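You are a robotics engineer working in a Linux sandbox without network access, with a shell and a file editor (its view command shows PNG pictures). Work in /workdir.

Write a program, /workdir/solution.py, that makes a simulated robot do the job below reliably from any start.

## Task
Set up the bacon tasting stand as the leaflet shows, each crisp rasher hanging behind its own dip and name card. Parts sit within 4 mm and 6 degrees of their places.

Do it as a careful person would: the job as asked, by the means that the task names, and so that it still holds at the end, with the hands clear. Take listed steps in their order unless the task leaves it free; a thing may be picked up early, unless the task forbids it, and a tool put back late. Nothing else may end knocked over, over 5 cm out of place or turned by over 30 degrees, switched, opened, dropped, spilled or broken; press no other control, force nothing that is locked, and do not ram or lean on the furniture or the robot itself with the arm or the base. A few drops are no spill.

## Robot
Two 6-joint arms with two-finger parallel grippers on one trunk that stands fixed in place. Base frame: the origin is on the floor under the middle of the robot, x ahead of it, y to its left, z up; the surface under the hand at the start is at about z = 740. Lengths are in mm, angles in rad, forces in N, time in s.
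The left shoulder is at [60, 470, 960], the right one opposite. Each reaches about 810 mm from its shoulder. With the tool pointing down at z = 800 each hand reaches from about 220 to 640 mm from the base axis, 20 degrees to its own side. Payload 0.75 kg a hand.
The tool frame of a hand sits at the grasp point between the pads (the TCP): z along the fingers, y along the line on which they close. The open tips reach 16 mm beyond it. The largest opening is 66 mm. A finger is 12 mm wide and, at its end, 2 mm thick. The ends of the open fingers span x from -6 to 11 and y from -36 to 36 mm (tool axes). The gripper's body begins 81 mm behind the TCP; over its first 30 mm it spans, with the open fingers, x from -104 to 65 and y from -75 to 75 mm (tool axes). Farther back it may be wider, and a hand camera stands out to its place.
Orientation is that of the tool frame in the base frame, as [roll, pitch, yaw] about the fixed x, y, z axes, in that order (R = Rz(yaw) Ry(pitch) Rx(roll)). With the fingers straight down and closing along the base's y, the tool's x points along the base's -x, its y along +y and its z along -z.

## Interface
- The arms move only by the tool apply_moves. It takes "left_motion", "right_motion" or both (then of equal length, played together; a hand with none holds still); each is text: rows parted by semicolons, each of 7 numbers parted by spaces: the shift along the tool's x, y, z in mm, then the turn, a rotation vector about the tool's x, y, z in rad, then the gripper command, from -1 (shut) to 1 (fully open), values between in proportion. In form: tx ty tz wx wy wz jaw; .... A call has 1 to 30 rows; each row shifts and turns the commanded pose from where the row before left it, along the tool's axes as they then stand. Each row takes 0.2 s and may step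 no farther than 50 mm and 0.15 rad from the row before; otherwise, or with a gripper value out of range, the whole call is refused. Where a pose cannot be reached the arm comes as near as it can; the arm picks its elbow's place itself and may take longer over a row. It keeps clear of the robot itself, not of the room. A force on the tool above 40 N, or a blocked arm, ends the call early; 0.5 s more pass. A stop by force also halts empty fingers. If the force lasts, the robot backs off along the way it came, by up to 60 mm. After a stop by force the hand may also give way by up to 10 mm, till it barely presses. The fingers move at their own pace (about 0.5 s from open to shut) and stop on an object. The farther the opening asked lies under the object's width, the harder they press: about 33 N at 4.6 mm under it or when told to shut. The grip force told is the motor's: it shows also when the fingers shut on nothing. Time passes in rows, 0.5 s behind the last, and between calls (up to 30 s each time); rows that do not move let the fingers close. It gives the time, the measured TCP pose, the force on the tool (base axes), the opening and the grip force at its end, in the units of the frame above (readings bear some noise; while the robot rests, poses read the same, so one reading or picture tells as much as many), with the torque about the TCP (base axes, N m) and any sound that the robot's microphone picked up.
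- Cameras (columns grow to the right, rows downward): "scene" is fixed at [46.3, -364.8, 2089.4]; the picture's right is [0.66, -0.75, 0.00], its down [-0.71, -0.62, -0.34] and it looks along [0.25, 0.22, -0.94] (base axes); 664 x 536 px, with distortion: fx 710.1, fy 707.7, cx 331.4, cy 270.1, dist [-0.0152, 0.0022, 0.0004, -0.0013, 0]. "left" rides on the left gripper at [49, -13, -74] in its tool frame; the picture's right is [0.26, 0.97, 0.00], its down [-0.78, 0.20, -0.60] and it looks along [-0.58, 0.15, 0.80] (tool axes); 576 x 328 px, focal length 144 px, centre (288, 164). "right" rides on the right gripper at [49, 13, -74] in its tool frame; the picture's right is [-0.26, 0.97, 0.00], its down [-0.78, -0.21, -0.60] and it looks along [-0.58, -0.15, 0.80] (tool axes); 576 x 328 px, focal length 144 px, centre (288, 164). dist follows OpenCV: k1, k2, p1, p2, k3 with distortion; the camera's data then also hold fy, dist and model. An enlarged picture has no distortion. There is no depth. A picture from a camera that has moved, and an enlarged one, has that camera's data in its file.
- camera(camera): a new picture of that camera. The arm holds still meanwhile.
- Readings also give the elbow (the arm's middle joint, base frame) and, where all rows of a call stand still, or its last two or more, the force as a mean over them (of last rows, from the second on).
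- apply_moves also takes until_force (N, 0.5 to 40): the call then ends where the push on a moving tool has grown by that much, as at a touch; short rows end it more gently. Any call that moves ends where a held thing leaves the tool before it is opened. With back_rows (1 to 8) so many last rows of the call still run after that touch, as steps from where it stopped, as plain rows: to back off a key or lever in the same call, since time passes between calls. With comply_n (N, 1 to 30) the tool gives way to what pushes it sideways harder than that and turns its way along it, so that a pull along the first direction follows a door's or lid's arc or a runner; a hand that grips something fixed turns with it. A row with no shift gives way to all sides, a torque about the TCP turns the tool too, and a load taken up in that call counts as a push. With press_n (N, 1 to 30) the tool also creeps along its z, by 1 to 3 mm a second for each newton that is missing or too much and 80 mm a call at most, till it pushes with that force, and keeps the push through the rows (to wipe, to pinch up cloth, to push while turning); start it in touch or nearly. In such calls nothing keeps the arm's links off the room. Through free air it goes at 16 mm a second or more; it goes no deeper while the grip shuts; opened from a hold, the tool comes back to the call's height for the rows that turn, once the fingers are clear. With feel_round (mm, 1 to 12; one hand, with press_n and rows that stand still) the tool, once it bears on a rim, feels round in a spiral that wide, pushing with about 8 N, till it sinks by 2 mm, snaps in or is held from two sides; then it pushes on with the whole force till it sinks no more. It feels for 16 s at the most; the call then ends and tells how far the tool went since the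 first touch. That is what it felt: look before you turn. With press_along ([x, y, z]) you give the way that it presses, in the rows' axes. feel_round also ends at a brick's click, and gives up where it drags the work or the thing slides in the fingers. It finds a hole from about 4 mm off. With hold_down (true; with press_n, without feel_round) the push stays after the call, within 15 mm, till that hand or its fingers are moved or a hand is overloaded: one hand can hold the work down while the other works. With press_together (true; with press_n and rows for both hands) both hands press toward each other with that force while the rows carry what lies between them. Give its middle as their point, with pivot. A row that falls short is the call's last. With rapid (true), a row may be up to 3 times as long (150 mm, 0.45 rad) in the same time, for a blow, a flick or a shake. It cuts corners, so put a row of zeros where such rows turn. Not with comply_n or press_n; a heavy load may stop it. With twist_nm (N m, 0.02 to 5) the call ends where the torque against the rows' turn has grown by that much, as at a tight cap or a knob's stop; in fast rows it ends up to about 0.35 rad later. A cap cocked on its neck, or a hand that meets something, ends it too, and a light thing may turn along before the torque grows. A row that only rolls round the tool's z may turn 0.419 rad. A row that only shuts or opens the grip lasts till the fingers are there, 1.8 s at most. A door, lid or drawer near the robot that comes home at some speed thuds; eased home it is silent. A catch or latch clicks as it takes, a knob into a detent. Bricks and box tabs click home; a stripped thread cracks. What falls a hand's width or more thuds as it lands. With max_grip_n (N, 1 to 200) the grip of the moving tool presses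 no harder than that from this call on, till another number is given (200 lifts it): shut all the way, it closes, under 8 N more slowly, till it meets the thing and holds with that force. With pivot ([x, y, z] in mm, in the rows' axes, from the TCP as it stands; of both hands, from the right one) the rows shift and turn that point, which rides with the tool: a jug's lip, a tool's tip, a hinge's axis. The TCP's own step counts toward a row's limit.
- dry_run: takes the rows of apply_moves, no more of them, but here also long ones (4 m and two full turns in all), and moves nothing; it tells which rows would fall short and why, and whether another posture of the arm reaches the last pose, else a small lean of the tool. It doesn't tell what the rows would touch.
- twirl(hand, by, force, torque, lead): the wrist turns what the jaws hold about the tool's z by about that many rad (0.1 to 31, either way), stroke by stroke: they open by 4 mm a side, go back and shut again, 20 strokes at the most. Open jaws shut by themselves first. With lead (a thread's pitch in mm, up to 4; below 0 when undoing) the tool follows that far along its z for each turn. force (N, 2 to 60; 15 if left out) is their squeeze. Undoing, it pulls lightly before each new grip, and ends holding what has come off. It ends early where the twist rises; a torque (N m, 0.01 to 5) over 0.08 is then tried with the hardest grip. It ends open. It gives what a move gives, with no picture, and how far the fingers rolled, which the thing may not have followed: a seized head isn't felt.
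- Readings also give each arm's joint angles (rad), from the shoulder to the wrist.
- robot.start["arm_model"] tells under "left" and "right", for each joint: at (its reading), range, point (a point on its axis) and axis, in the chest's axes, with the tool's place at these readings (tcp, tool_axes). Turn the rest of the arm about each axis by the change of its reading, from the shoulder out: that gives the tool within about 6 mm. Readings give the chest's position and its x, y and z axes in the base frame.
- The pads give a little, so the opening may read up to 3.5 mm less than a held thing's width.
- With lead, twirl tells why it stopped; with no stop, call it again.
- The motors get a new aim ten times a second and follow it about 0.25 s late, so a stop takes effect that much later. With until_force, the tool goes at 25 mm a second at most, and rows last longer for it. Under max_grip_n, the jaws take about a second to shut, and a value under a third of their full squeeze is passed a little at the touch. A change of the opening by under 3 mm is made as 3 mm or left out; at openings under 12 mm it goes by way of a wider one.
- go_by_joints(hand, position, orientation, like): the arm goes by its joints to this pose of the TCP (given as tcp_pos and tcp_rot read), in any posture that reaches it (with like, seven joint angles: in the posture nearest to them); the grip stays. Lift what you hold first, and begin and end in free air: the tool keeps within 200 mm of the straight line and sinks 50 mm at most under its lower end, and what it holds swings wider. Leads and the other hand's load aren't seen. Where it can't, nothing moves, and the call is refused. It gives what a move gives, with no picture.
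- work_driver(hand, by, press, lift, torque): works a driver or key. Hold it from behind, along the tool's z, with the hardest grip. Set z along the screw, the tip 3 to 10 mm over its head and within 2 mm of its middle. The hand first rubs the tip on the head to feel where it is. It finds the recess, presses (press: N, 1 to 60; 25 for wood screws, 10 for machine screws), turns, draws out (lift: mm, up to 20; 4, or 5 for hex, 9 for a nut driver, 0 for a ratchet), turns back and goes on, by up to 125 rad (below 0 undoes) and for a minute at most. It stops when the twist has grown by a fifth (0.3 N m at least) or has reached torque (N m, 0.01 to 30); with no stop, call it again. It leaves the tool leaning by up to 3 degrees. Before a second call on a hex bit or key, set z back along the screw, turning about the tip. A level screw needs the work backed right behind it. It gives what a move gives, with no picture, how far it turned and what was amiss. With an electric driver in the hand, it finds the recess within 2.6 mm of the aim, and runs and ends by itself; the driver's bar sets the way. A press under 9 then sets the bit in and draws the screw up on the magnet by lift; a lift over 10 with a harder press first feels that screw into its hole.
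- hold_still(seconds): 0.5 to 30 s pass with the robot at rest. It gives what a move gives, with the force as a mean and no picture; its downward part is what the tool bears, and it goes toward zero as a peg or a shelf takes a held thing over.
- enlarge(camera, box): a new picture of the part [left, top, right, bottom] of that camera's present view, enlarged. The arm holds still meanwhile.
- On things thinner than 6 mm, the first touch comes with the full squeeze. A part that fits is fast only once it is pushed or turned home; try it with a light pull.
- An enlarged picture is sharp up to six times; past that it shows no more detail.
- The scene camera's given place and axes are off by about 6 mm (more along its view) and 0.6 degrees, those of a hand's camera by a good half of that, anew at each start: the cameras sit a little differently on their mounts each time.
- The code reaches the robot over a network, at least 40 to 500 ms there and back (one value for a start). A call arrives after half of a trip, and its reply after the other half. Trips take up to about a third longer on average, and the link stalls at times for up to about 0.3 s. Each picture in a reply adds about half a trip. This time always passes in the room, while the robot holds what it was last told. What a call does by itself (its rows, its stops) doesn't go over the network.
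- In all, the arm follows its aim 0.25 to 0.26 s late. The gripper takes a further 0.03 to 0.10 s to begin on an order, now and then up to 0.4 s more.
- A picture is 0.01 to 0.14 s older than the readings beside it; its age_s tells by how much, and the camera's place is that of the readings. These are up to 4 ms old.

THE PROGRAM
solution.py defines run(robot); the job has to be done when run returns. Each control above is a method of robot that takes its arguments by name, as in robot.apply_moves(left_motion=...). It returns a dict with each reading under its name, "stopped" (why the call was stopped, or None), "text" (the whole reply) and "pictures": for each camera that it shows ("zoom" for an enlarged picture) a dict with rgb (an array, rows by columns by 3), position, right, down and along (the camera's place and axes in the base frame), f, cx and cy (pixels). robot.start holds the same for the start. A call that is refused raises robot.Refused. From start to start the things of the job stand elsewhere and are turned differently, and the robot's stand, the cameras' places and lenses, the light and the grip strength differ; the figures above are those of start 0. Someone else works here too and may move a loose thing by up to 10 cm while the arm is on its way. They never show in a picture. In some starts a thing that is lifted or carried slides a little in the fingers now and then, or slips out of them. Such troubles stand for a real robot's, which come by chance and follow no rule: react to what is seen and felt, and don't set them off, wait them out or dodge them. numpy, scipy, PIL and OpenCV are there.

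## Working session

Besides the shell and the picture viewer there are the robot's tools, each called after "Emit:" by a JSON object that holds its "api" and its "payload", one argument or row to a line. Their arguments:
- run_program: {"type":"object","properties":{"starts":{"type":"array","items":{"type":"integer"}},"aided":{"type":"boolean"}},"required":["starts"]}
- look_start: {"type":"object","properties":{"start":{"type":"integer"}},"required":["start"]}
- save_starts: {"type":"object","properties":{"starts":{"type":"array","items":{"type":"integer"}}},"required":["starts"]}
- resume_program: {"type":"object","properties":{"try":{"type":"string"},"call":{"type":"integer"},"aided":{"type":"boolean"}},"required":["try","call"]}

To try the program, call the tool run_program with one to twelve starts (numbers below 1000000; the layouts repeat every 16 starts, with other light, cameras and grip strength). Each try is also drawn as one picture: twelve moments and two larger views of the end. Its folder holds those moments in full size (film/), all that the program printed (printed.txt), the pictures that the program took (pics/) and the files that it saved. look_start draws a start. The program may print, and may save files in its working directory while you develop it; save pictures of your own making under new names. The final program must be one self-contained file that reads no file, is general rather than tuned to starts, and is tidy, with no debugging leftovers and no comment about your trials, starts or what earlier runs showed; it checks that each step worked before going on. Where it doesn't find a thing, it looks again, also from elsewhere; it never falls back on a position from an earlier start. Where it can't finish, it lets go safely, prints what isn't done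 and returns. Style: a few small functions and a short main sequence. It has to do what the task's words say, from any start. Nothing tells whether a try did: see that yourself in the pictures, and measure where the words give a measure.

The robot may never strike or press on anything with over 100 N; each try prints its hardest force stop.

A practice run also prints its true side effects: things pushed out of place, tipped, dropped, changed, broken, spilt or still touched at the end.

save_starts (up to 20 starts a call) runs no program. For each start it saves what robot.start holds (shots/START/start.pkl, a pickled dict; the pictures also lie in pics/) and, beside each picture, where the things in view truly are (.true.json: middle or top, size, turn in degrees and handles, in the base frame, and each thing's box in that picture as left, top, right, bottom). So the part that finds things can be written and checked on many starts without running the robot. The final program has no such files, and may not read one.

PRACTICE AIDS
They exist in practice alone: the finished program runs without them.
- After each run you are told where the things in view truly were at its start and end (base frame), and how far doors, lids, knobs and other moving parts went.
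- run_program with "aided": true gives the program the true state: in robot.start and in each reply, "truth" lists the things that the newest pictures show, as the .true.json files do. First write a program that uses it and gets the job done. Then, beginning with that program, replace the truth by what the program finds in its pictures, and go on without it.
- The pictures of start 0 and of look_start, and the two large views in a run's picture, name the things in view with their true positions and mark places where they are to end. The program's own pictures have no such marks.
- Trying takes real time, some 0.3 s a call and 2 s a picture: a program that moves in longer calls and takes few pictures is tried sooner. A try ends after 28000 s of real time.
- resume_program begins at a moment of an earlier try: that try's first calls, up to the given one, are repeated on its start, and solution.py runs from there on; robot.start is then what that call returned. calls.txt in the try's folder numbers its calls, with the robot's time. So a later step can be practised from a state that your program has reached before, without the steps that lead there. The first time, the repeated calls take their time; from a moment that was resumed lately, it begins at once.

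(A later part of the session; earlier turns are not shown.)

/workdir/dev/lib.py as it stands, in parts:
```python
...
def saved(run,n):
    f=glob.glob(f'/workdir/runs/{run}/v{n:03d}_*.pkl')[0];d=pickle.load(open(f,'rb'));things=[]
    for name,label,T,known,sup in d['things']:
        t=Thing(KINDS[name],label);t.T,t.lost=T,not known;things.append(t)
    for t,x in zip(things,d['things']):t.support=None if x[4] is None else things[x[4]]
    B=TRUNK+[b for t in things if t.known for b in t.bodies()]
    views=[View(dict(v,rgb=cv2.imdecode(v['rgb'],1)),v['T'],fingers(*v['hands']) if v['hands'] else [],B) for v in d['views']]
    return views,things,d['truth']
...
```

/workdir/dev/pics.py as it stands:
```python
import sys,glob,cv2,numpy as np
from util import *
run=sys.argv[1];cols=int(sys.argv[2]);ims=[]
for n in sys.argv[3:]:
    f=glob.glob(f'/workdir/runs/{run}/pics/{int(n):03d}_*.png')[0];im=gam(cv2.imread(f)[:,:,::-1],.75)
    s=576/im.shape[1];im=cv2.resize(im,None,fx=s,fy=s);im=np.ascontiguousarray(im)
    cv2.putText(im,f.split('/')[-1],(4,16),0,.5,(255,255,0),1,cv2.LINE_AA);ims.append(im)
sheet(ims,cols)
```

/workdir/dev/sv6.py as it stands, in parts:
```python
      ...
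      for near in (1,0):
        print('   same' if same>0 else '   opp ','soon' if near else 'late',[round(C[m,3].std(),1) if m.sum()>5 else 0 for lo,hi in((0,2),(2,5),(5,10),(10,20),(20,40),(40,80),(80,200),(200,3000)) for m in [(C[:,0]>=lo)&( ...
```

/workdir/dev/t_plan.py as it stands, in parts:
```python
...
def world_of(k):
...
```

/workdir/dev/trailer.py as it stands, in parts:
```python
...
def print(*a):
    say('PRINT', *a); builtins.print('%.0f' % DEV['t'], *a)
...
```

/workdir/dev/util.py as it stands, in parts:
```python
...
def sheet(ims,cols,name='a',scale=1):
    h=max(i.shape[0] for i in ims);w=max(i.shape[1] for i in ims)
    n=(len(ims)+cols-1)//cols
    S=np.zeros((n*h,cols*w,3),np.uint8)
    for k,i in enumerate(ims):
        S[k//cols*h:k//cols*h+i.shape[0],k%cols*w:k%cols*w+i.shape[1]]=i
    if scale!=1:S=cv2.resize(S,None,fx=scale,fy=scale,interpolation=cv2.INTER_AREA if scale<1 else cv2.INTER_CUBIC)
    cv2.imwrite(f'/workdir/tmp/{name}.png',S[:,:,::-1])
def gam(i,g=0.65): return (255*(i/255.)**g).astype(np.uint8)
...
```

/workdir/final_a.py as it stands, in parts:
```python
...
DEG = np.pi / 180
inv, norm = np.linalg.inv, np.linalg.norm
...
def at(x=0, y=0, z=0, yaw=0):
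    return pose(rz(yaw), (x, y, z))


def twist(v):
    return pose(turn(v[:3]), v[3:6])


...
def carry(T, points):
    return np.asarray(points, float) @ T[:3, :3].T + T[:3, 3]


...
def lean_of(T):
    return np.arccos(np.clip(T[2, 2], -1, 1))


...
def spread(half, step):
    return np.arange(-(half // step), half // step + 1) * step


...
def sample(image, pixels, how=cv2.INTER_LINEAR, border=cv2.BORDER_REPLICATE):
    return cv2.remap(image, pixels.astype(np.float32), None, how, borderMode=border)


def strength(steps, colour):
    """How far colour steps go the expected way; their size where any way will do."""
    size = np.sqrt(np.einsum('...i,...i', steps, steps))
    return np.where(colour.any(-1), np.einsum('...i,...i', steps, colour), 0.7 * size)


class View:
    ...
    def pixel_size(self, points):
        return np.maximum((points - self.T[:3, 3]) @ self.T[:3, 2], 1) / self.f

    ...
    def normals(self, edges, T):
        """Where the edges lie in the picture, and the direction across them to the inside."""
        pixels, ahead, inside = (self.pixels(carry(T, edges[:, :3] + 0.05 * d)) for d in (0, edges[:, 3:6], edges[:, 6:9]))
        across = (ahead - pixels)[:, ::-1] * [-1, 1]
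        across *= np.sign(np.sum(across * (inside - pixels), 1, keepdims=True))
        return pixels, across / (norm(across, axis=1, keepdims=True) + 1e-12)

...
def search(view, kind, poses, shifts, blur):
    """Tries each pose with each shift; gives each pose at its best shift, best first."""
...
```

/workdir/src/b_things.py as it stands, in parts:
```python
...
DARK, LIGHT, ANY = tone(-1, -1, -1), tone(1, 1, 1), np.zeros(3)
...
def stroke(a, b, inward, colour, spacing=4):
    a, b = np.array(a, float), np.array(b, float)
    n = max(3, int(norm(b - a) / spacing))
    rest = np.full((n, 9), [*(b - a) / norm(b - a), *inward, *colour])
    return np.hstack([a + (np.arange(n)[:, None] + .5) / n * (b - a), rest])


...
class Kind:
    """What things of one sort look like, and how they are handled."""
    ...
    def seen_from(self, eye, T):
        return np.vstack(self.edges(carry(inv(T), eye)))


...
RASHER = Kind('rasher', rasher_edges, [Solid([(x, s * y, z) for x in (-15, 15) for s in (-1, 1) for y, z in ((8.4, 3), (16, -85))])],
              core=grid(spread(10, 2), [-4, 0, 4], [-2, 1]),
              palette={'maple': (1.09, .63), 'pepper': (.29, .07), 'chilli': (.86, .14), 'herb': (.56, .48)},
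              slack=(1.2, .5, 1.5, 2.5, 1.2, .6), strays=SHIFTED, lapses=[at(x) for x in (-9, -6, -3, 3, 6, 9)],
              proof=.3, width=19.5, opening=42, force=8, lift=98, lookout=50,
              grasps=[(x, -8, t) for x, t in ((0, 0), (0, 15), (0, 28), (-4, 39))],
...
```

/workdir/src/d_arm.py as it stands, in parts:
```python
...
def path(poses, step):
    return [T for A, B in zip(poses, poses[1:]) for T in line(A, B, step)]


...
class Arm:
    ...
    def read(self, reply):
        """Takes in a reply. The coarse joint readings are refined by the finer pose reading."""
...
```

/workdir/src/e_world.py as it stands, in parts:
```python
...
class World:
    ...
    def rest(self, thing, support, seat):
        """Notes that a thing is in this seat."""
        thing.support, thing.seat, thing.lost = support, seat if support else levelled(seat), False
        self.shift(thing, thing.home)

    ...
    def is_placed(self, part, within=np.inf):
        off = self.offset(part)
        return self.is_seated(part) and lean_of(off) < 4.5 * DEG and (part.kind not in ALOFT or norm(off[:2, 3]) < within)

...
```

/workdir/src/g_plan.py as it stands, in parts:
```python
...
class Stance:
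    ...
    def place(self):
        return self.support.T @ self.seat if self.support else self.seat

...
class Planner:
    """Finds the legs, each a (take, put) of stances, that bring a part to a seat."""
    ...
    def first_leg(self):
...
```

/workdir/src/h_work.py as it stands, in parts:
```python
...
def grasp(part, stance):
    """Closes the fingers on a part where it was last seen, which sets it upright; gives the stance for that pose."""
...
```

View /workdir/tmp/a.png

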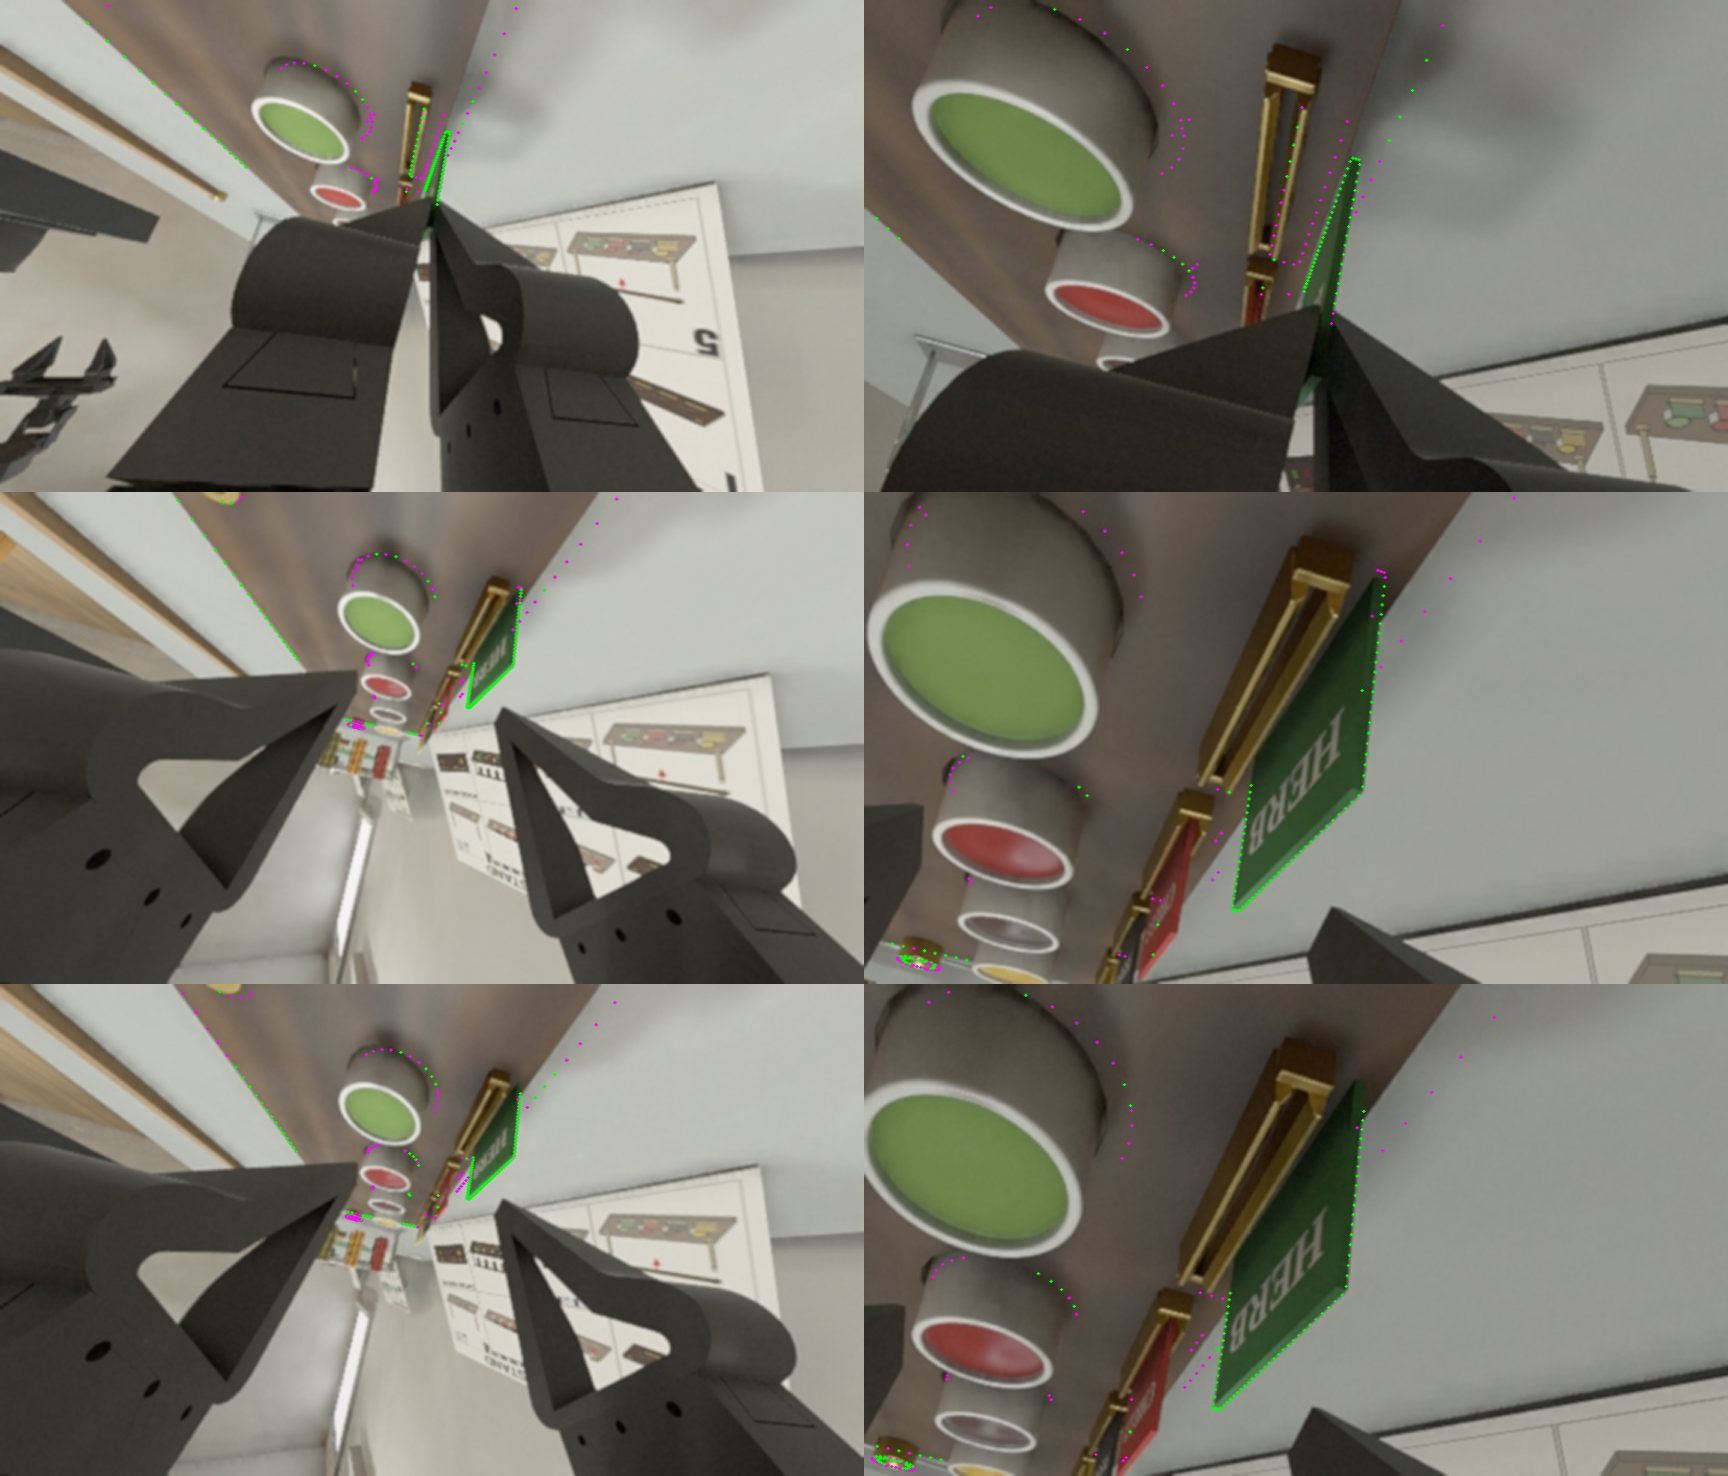

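```bash
cd /workdir/dev && ls ../runs/035_start104/pics | grep png | awk -F_ '$1>290' | tr '\n' ' ' | sed 's/.png//g'; cat t_plan.py
```

```text
298_right 299_zoom 308_zoom 309_zoom 310_zoom 312_zoom 314_left 317_right 322_left 327_right 328_zoom 338_right 339_zoom 351_right 352_zoom 355_zoom 356_zoom 360_left 361_zoom 368_left 369_zoom 376_left 377_zoom 384_left 385_zoom 391_left 392_zoom 404_left 405_zoom 413_right 414_zoom 420_right 421_zoom 429_right 430_zoom 439_right 440_zoom 448_right 449_zoom 460_right 461_zoom 470_right 471_zoom 482_right 483_zoom 492_right 493_zoom 507_zoom 508_zoom 509_zoom 510_zoom 515_right 516_zoom 523_right 524_zoom 536_right 537_zoom 543_left 544_zoom 550_left 551_zoom 561_left 562_zoom 569_right 570_zoom 578_right 579_zoom 590_right 591_zoom 594_zoom 595_zoom 596_zoom 598_zoom 602_right 603_zoom 607_zoom 608_zoom 609_zoom 610_zoom 611_zoom 612_zoom 613_zoom 614_zoom 618_right 619_zoom 623_zoom 624_zoom 625_zoom 626_zoom 627_zoom 628_zoom 629_zoom 630_zoom 635_right 636_zoom 640_zoom 641_zoom 642_zoom 643_zoom 644_zoom 645_zoom 646_zoom 647_zoom from s4 import *
import sys,json,os
class Rob:
    def __init__(s,k):s.start=pickle.load(open(f'../shots/{k}/start.pkl','rb'))
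def world_of(k):
    if k>=13:
        w=World(Rob(0));_,things,truth=saved({13:'022_start13',14:'025_start14',15:'025_start15'}[k],5 if k==13 else 2)
        for t,u in zip(w.things,things):
            t.T,t.lost,t.support=u.T,u.lost,u.support and w.things[things.index(u.support)]
        for t in w.things:t.seat=inv(t.support.T)@t.T if t.support else t.T
        return w
    w=World(Rob(k));L=truth_things(k)
    for t in w.things:
        if t.kind is LEAFLET:t.T=pickle.load(open('../tmp/leaf%d.pkl'%k,'rb'))
        else:
            u=[u for u in L if u.kind is t.kind and (u.label==t.label or t.kind is POST)][0];L.remove(u);t.T=u.T
        t.lost=False
    for t in w.things:
        if t.support:t.seat=inv(t.support.T)@t.T
        else:t.seat=t.T
    return w
if __name__=='__main__':
  for k in map(int,sys.argv[1:]):
    w=world_of(k);msg='';t0=time.time()
    for step in w.steps:
        queue=list(step);fails=0
        queue.sort(key=lambda p:-norm((w.stand.T@p.goal)[:2,3]-p.T[:2,3]))
        while queue and fails<6:
            p=queue.pop(0)
            try:
                m=''
                for leg in range(3):
                    a,b=Planner(w,p).first_leg();w.rest(p,b.support,b.seat)
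                    m+=' %s%d%s(%.0f+%.0f)'%(a.arm.side[0].upper(),round(np.arccos(-a.grasp[2,2])/DEG),''.join('~%.0f'%(lean_of(s.posture)/DEG) for s in (a,b)) if lean_of(a.posture)+lean_of(b.posture)>.01 else '',a.cost,b.cost)
                    if w.is_placed(p):break
                msg+=' |'+p.label[:2]+m
            except Trouble as e:msg+=' | NO '+p.label;queue.append(p);fails+=1
        msg+=' ##'
    print(k,'%.0fs'%(time.time()-t0),msg.rstrip(),flush=True)
```

```bash
cd /workdir/dev && python pics.py 035_start104 3 405 414 421 430 440 449 461 471 483 493 516 524; cp ../tmp/a.png ../tmp/b.png
```

```text
(no output)
```

View /workdir/tmp/a.png

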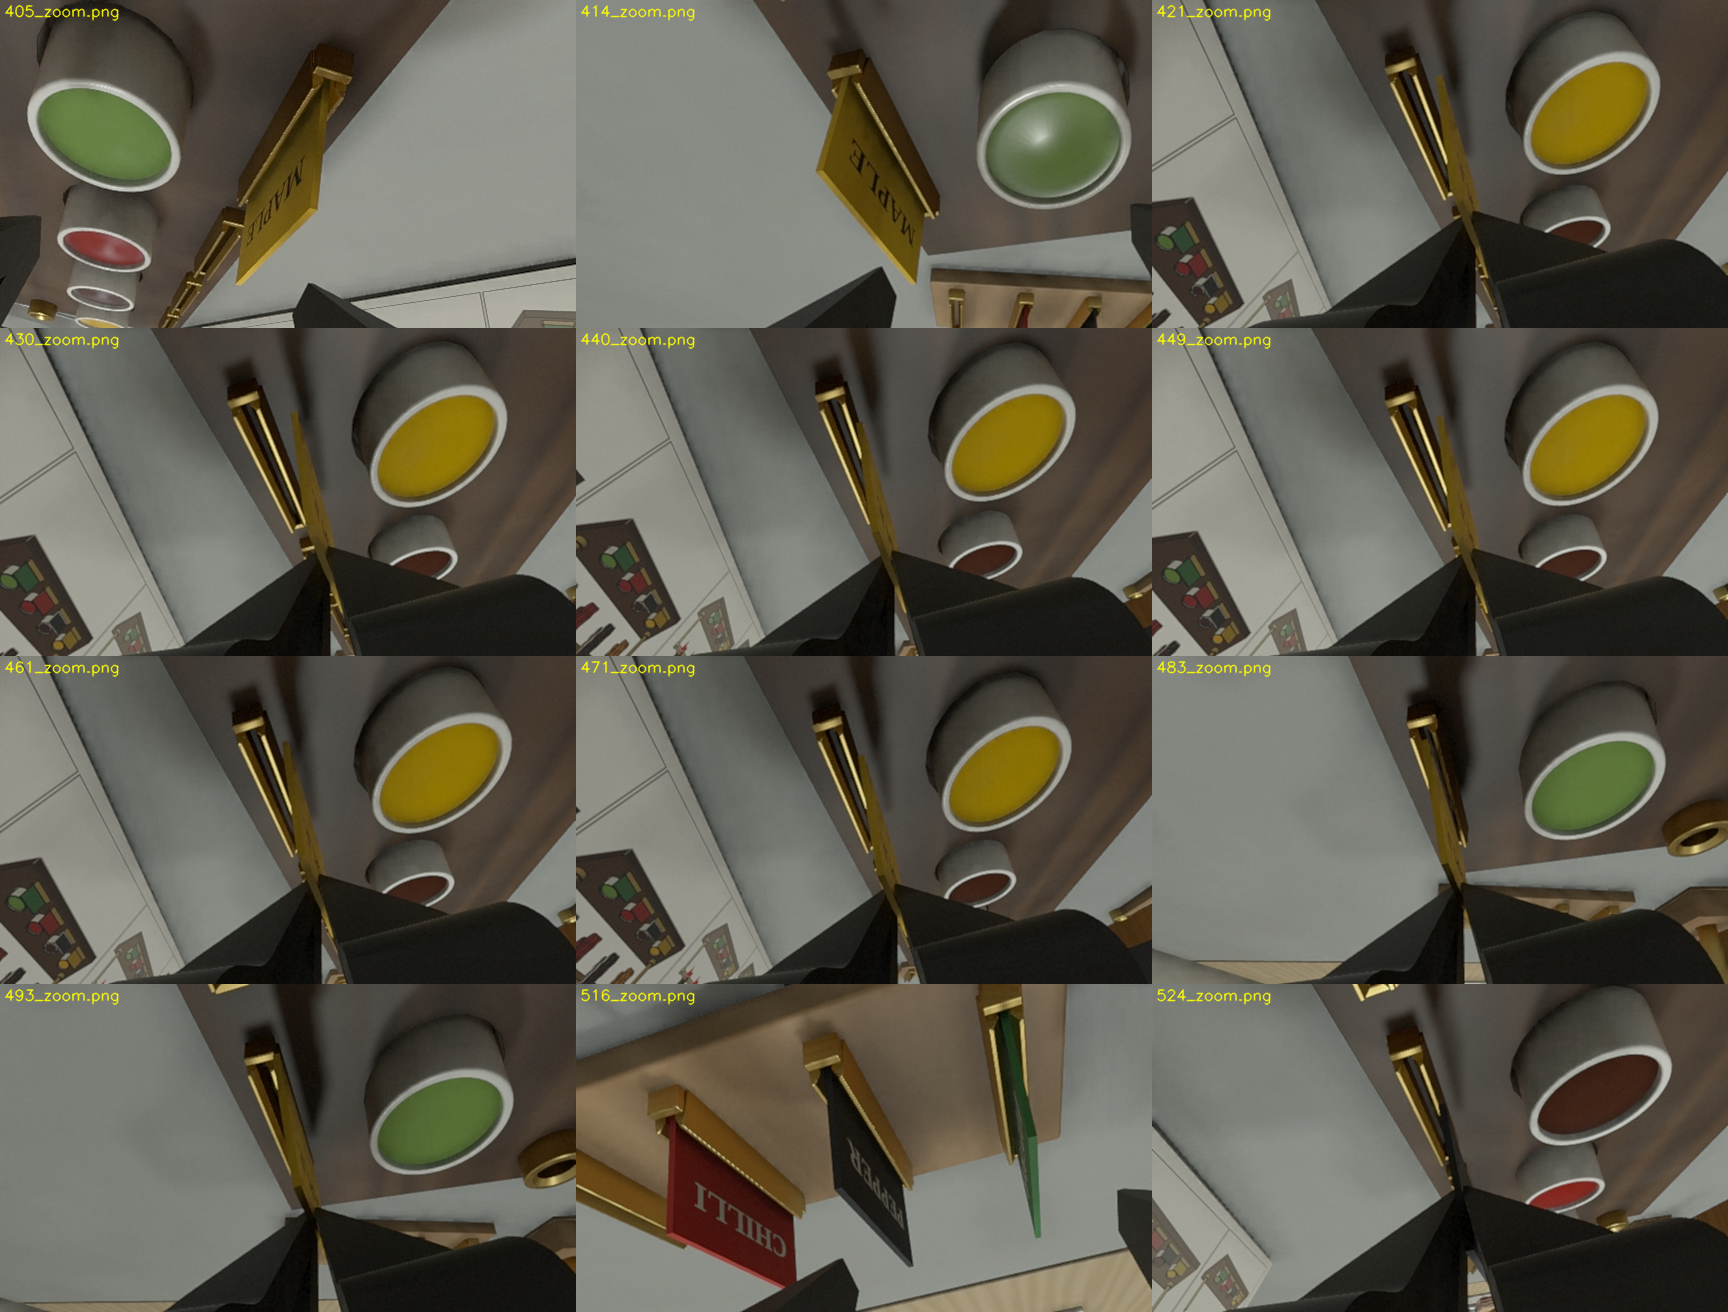

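```bash
cd /workdir/dev && cat > t_order.py <<'E'
from t_plan import *
def desc(a,b):return ' %s%d%s(%.1f+%.1f %s)'%(a.arm.side[0].upper(),round(np.arccos(-a.grasp[2,2])/DEG),''.join('~%.0f'%(lean_of(s.posture)/DEG) for s in (a,b)) if lean_of(a.posture)+lean_of(b.posture)>.01 else '',a.cost,b.cost,b.place[:2,3].round())
for order in ([0,1,2,3],[1,0,2,3],[1,2,0,3]):
    w=world_of(8)
    for p in w.steps[0]:w.rest(p,w.stand,p.goal)
    for i in order:
        p=w.steps[1][i];m=''
        try:
            for leg in range(3):
                a,b=Planner(w,p).first_leg();w.rest(p,b.support,b.seat);m+=desc(a,b)
                if w.is_placed(p):break
        except Trouble as e:m+=' NO'
        print(p.label,m)
    print()
E
python t_order.py; (python t_plan.py 0 1 2 3 4 5 6 7 > ../tmp/p1.txt &  python t_plan.py 8 9 10 11 12 13 14 15 > ../tmp/p2.txt; wait); cat ../tmp/p1.txt ../tmp/p2.txt
```

```text
maple  L40(1.9+2.9 [558. -31.]) R15~12~2(7.0+3.0 [ 620. -263.])
pepper  R40~0~2(3.4+4.4 [ 599. -186.])
chilli  L0(0.5+0.4 [447. 130.]) R40~0~2(3.4+4.5 [ 578. -109.])
herb  L40(1.8+2.9 [558. -31.])

pepper  R40~0~2(3.4+4.4 [ 599. -186.])
maple  L15(1.4+1.0 [447. 130.]) R40~0~4(3.4+5.2 [ 620. -263.])
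chilli  L0(0.5+0.4 [447. 130.]) R40~0~2(3.4+4.5 [ 578. -109.])
herb  L40(1.8+2.9 [558. -31.])

pepper  R40~0~2(3.4+4.4 [ 599. -186.])
chilli  L0(0.5+0.4 [447. 130.]) R40~0~2(3.4+4.5 [ 578. -109.])
maple  L15(1.4+1.0 [447. 130.]) R40~0~4(3.4+5.2 [ 620. -263.])
herb  L40(1.8+2.9 [558. -31.])

0 14s  |he L0(0+0) R0(0+0) |ch L36(2+3) |pe L20(1+1) |ma L0(0+0) ## |he R40(3+2) |ch L28(1+2) |pe L15(1+1) |ma L0(0+0) ## |se R40(1+1) |fi L10(0+0) ## | R15~4~0(3+1) ## |ma R28(3+5) |pe R15(1+3) |ch R15(1+1) |he R0(0+1) ##
1 11s  |he L28(1+1) R0(0+0) |ch L43(2+3) |pe L36(2+2) |ma L36(2+1) ## |he L28(1+1) R0(1+0) |ch L40(2+3) |pe L28(1+1) |ma L0(1+1) ## |se R25(1+1) |fi L25(1+1) ## | R38(3+2) ## |ma R39~5~8(5+8) |pe R39(4+2) |ch R28(1+2) |he R15(1+1) ##
2 11s  |ch L43(2+3) |he L36(2+1) R10(0+0) |pe L28(1+1) |ma L0(0+1) ## |he L0(0+0) R15(1+1) |ch L35(2+2) |pe L15(1+1) |ma L0(1+0) ## |se R40(2+1) |fi L10(0+0) ## | R15(1+2) ## |ma R28~0~15(2+9) |pe R15~0~8(1+6) |ch R28(2+2) |he R0(0+2) ##
3 32s  |he L0(0+0) R0(1+0) |ch L0(0+0) R0(1+0) |pe L28(1+2) |ma L43(3+2) ## |he R40(2+2) |ch L40(2+2) |pe L15(1+1) |ma L0(1+0) ## |se R40(1+1) |fi L10(0+0) ## | R38(4+2) ## |ma R15(1+2) |pe R0(0+1) |ch R0(0+1) |he R0(0+1) ##
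4 8s  |ch L20(2+1) R0(1+0) |pe L36(2+2) |ma L10(0+1) |he R36(1+2) ## |he R40(2+2) |ch L40(2+3) |pe L28(1+1) |ma L15(1+1) ## |se R25(1+1) |fi L10(0+1) ## | R0~8~0(4+0) ## |ma R15(1+4) |pe R0(0+2) |ch R0(0+1) |he R0(0+1) ##
5 17s  |he L0(1+0) R0(0+0) |ch L36(2+3) |pe L28(1+1) |ma L10(0+0) ## |he R40(3+2) |ch L40(2+2) |pe L15(1+1) |ma L0(0+0) ## |se R25(1+1) |fi L10(0+0) ## | R28~4~0(5+1) ## |ma R39~5~8(5+7) |pe R39(4+3) |ch R28(3+2) |he R15(1+1) ##
6 30s  |he L36(2+2) R0(0+0) |ch L0(1+0) R0(0+0) |pe L0(0+0) R0(0+0) |ma R36(2+2) ## |he R35(2+2) |ch R40(3+2) |pe R40(2+2) |ma R40~4~0(5+2) ## |se R10(0+0) |fi R10(0+1) ## | R0(1+0) ## |ma R15(1+2) |pe R0(1+1) |ch R0(1+1) |he R0(1+1) ##
7 17s  |ch L0(0+0) R10(1+0) |he L36(2+1) R0(1+0) |ma L10(1+1) |pe L36(2+2) ## |he L0(0+1) R15(1+1) |ch L40(2+3) |pe L28(1+1) |ma L0(1+1) ## |se R40(1+1) |fi L10(0+1) ## | R15(2+1) ## |ma R28~0~8(1+7) |pe R28(3+3) |ch R15(1+2) |he R0(1+1) ##
8 32s  |ma L0(0+0) R0(0+0) |ch L0(0+0) R10(0+0) |he L36(2+2) |pe L36(3+2) R0(0+0) ## |ma L40(2+3) R15~12~2(7+3) |pe R40~0~2(3+4) |ch L0(0+0) R40~0~2(3+4) |he L40(2+3) ## |fi L10(0+1) R10(0+0) |se R25(1+1) ## | R0(1+1) ## |he R15(1+2) |ch R0(1+1) |pe R0(0+1) |ma R0(0+1) ##
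9 23s  |he L36(2+1) R0(0+0) |pe L36(2+1) |ch L10(0+1) R10(1+0) |ma L36(4+2) ## |he L0(1+1) R0(1+0) |ch L40(2+3) |ma L35~4~0(5+2) |pe L28(1+1) ## |se R40(1+1) |fi L25(1+1) ## | R0(1+2) ## |ma R28(3+4) |pe R15(1+3) |ch R15(1+1) |he R0(1+1) ##
10 11s  |he L28(1+2) R10(1+0) |ch L43(2+3) |ma L10(0+0) |pe R36(2+2) ## |he L35(2+1) R0(1+0) |ch L40(2+2) |pe L15(1+1) |ma L15(3+1) ## |se R50(2+2) |fi L10(0+0) ## | R35(2+2) ## |ma R39~0~15(3+9) |pe R39(4+4) |ch R28(1+3) |he R15(1+2) ##
11 29s  |he L0(0+0) R0(0+0) |ch L0(1+0) R0(0+0) |ma L28(1+1) |pe L36(2+2) ## |he R40(2+2) |ch R40(2+2) |pe R28(2+2) |ma L0(0+1) ## |se R25(1+1) |fi L25(1+1) ## | R0(2+0) ## |ma R28(2+2) |pe R0(1+1) |ch R0(1+1) |he R0(1+1) ##
12 27s  |he R20(2+1) |ch L0(1+0) R10(1+0) |pe L0(0+0) R10(1+0) |ma L36(2+2) ## |he R15(1+1) |ch R35(2+2) |pe R15(1+1) |ma L35(2+1) ## |se R10(0+0) |fi R10(0+1) ## | R0(1+0) ## |ma R15(1+2) |pe R0(0+1) |ch R0(0+1) |he R0(1+1) ##
13 18s  |ch L0(0+0) R0(1+0) |he L43(3+2) R0(0+0) |pe L36(2+2) |ma L10(0+1) ## |he L0(0+0) R0(1+0) |ch L40(2+3) |pe L28(1+1) |ma L0(1+0) ## |se L10(0+0) R40(1+1) |fi L10(0+0) ## | R15(2+1) ## |ma R39(3+3) |ch R15(1+1) |pe R28(2+2) |he R0(1+1) ##
14 17s  |he L20(1+1) R0(0+0) |ch L36(2+1) R0(0+0) |pe L43(2+3) |ma R36(2+2) ## |he R35(1+2) |ch R40(3+2) |pe L35(2+2) |ma L15(2+1) ## |se L25(1+1) R25(1+1) |fi R25(1+1) ## | R0~4~0(2+0) ## |ma R28(2+2) |ch R15(1+1) |pe R15(1+1) |he R0(0+1) ##
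15 26s  |he L28(2+2) R0(0+0) |ch L0(0+1) R0(1+0) |pe L0(0+1) R0(1+0) |ma L10(0+1) R0(0+0) ## |he R15~4~0(2+1) |ch R28(2+2) |pe R15(1+1) |ma L35(2+2) ## |se R10(1+0) |fi R10(0+0) ## | R0(1+1) ## |ma R15(1+3) |pe R0(0+2) |ch R0(0+1) |he R0(0+1) ##
```

```bash
cd /workdir/dev && cat > t_dev.py <<'E'
import glob,re,numpy as np
for name in ('stand','card holder','post block','rack'):
    rows=[]
    for run in sorted(glob.glob('/workdir/runs/03[2-6]_*/dev.txt')):
        L=open(run).read().split('\n')
        for i,l in enumerate(L):
            m=re.search(r'fit the %s (\d\.\d\d) \[(.*?)\] \[(.*?)\]'%name,l)
            if m:
                nxt=next(x for x in L[i+1:]+['END'] if ' fit ' not in x)
                if 'REVIEW' in nxt:continue
                d=np.array(m[2].split(),float);r=np.array(m[3].split(),float)
                rows.append((float(m[1]),np.hypot(*d[:2]),abs(r[2]),run.split('/')[-2][-9:],l.split()[0]))
    a=np.array([r[:3] for r in rows]);print(name,len(a),'share',np.percentile(a[:,0],[1,2,5,10,50]).round(2),'dev',np.percentile(a[:,1],[50,90,95,98,99]).round(1),'yaw',np.percentile(a[:,2],[50,90,95,98,99]).round(1))
    if name=='stand':
        print([(r[0],round(r[1],1),r[2],r[3],r[4]) for r in rows if r[1]>2.5 or r[0]<.56])
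E
python t_dev.py | sed 's/np.float64//g'
```

```text
stand 596 share [0.51 0.56 0.61 0.65 0.84] dev [0.6 1.1 1.4 2.6 3.4] yaw [0.1 0.2 0.2 0.4 0.7]
[(0.54, (0.8), (0.1), '2_start21', '612.1'), (0.54, (1.1), (0.2), '4_start24', '500.1'), (0.53, (1.6), (0.1), '4_start24', '521.2'), (0.87, (2.6), (0.8), '4_start24', '742.4'), (0.58, (2.7), (1.0), '4_start24', '764.6'), (0.82, (3.6), (0.9), '4_start24', '789.8'), (0.23, (1.4), (0.6), '4_start24', '811.8'), (0.56, (3.4), (0.8), '4_start30', '1061.1'), (0.51, (1.1), (0.2), '_start104', '595.5'), (0.53, (1.9), (0.1), '_start104', '619.1'), (0.91, (3.2), (0.8), '_start104', '923.0'), (0.51, (3.0), (0.7), '_start104', '949.5'), (0.87, (4.4), (0.8), '_start104', '1090.6'), (0.81, (4.3), (0.7), '_start104', '1107.8'), (0.62, (4.5), (0.4), '_start104', '1133.6'), (0.34, (2.6), (0.3), '_start104', '1178.7'), (0.39, (4.6), (0.2), '_start104', '1203.5'), (0.37, (2.6), (0.2), '_start104', '1210.4'), (0.42, (3.1), (0.1), '_start104', '1225.0'), (0.39, (4.3), (0.3), '_start104', '1245.6')]
card holder 71 share [0.46 0.48 0.57 0.65 0.77] dev [1.2 2.7 2.8 2.9 2.9] yaw [0.1 0.4 0.8 1.  1.2]
post block 27 share [0.68 0.74 0.86 0.89 0.95] dev [1.1 1.7 2.1 2.9 3.2] yaw [0.2 0.6 0.7 1.  1.1]
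rack 52 share [0.71 0.71 0.73 0.76 0.82] dev [1.3 2.3 2.6 2.8 2.8] yaw [0.2 0.3 0.3 0.3 0.3]
```

```bash
cd /workdir/dev && cat > t_roll.py <<'E'
from lib import *
import re,os,sys
def rectify(v,T,s=2.5):
    end=np.sign(carry(inv(T),v.T[:3,3])[0])
    Y,Z=np.meshgrid(np.arange(-26,26,1/s),np.arange(8,-100,-1/s))
    P=np.stack([0*Y+15*end,Y*end,Z],-1).reshape(-1,3)
    im=gam(np.clip(sample(v.rgb,v.pixels(carry(T,P)).reshape(*Y.shape,2),cv2.INTER_CUBIC),0,255),.6)
    for z in range(-2,-84,-9):
        for s_ in (-1,1):cv2.circle(im,(int((s_*np.interp(-z,(2,83),(6.9,14))+26)*s),int((8-z)*s)),1,(0,255,0),-1)
    return im
def leg_edges(eye,colour=ANY):
    end,found=np.sign(eye[0]),[]
    for s in (-1,1):
        side=np.sign(eye[1]-s*(6.7-eye[2]*.088))
        for x,face in ((15*end,-side),(-15*end,side))[:NE]:
            found.append(stroke((x,s*8.9+1.5*face,-25),(x,s*13.6+1.5*face,-78),(0,-face,0),colour,1))
    return found
NE=2
LEGS=Kind('legs',leg_edges,[])
def merits(view,T,blur,kind=LEGS):
    out=[]
    rolls=spread(9,.75)
    for r in rolls:
        U=T@at(z=-6)@twist([r*DEG,0,0,0,0,0])@at(z=6)
        edges=kind.seen_from(view.T[:3,3],U);edges=edges[np.linspace(0,len(edges)-1,64).astype(int)];points=carry(U,edges[:,:3])
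        sigma=1.5**round(np.log(np.clip(blur/np.median(view.pixel_size(points)),1,25))/np.log(1.5))
        key=(id(view),sigma)
        if key not in C:
            shade=cv2.GaussianBlur(np.log(view.rgb+15),(0,0),sigma);C[key]=[cv2.Sobel(shade,-1,i,1-i,scale=sigma*.31) for i in (1,0)]
        across,pixels=view.normals(edges,U)[1].astype(np.float32),view.pixels(points[None])
        steps=sum(sample(C[key][i],pixels,border=cv2.BORDER_CONSTANT)*across[:,i:i+1] for i in (0,1))
        out.append((np.tanh(strength(steps,edges[:,9:].astype(np.float32))/.1).sum(),r,U))
    return out
C={}
def data():
    for f in sorted(glob.glob('/workdir/runs/03*/v*_aim_*_rasher.pkl')):
        run=f.split('/')[-2];n=int(os.path.basename(f)[1:4]);fl=os.path.basename(f).split('_')[2]
        views,things,truth=saved(run,n)
        yield run,n,views,next(t for t in things if t.kind is RASHER and t.label==fl),things,truth
if __name__=='__main__':
    NE=int(sys.argv[1]);blur=float(sys.argv[2]);ims=[]
    for run,n,views,part,things,truth in data():
        C.clear();m=merits(views[1],part.T,blur);best=max(m,key=lambda x:x[0])
        im=rectify(views[1],best[2]);cv2.putText(im,'%s %.1f'%(run[-2:],best[1]),(2,12),0,.4,(255,255,0),1);ims.append(im)
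    print(len(ims));sheet(ims[-84:],14)
E
python t_roll.py 2 1
```

```text
84
```

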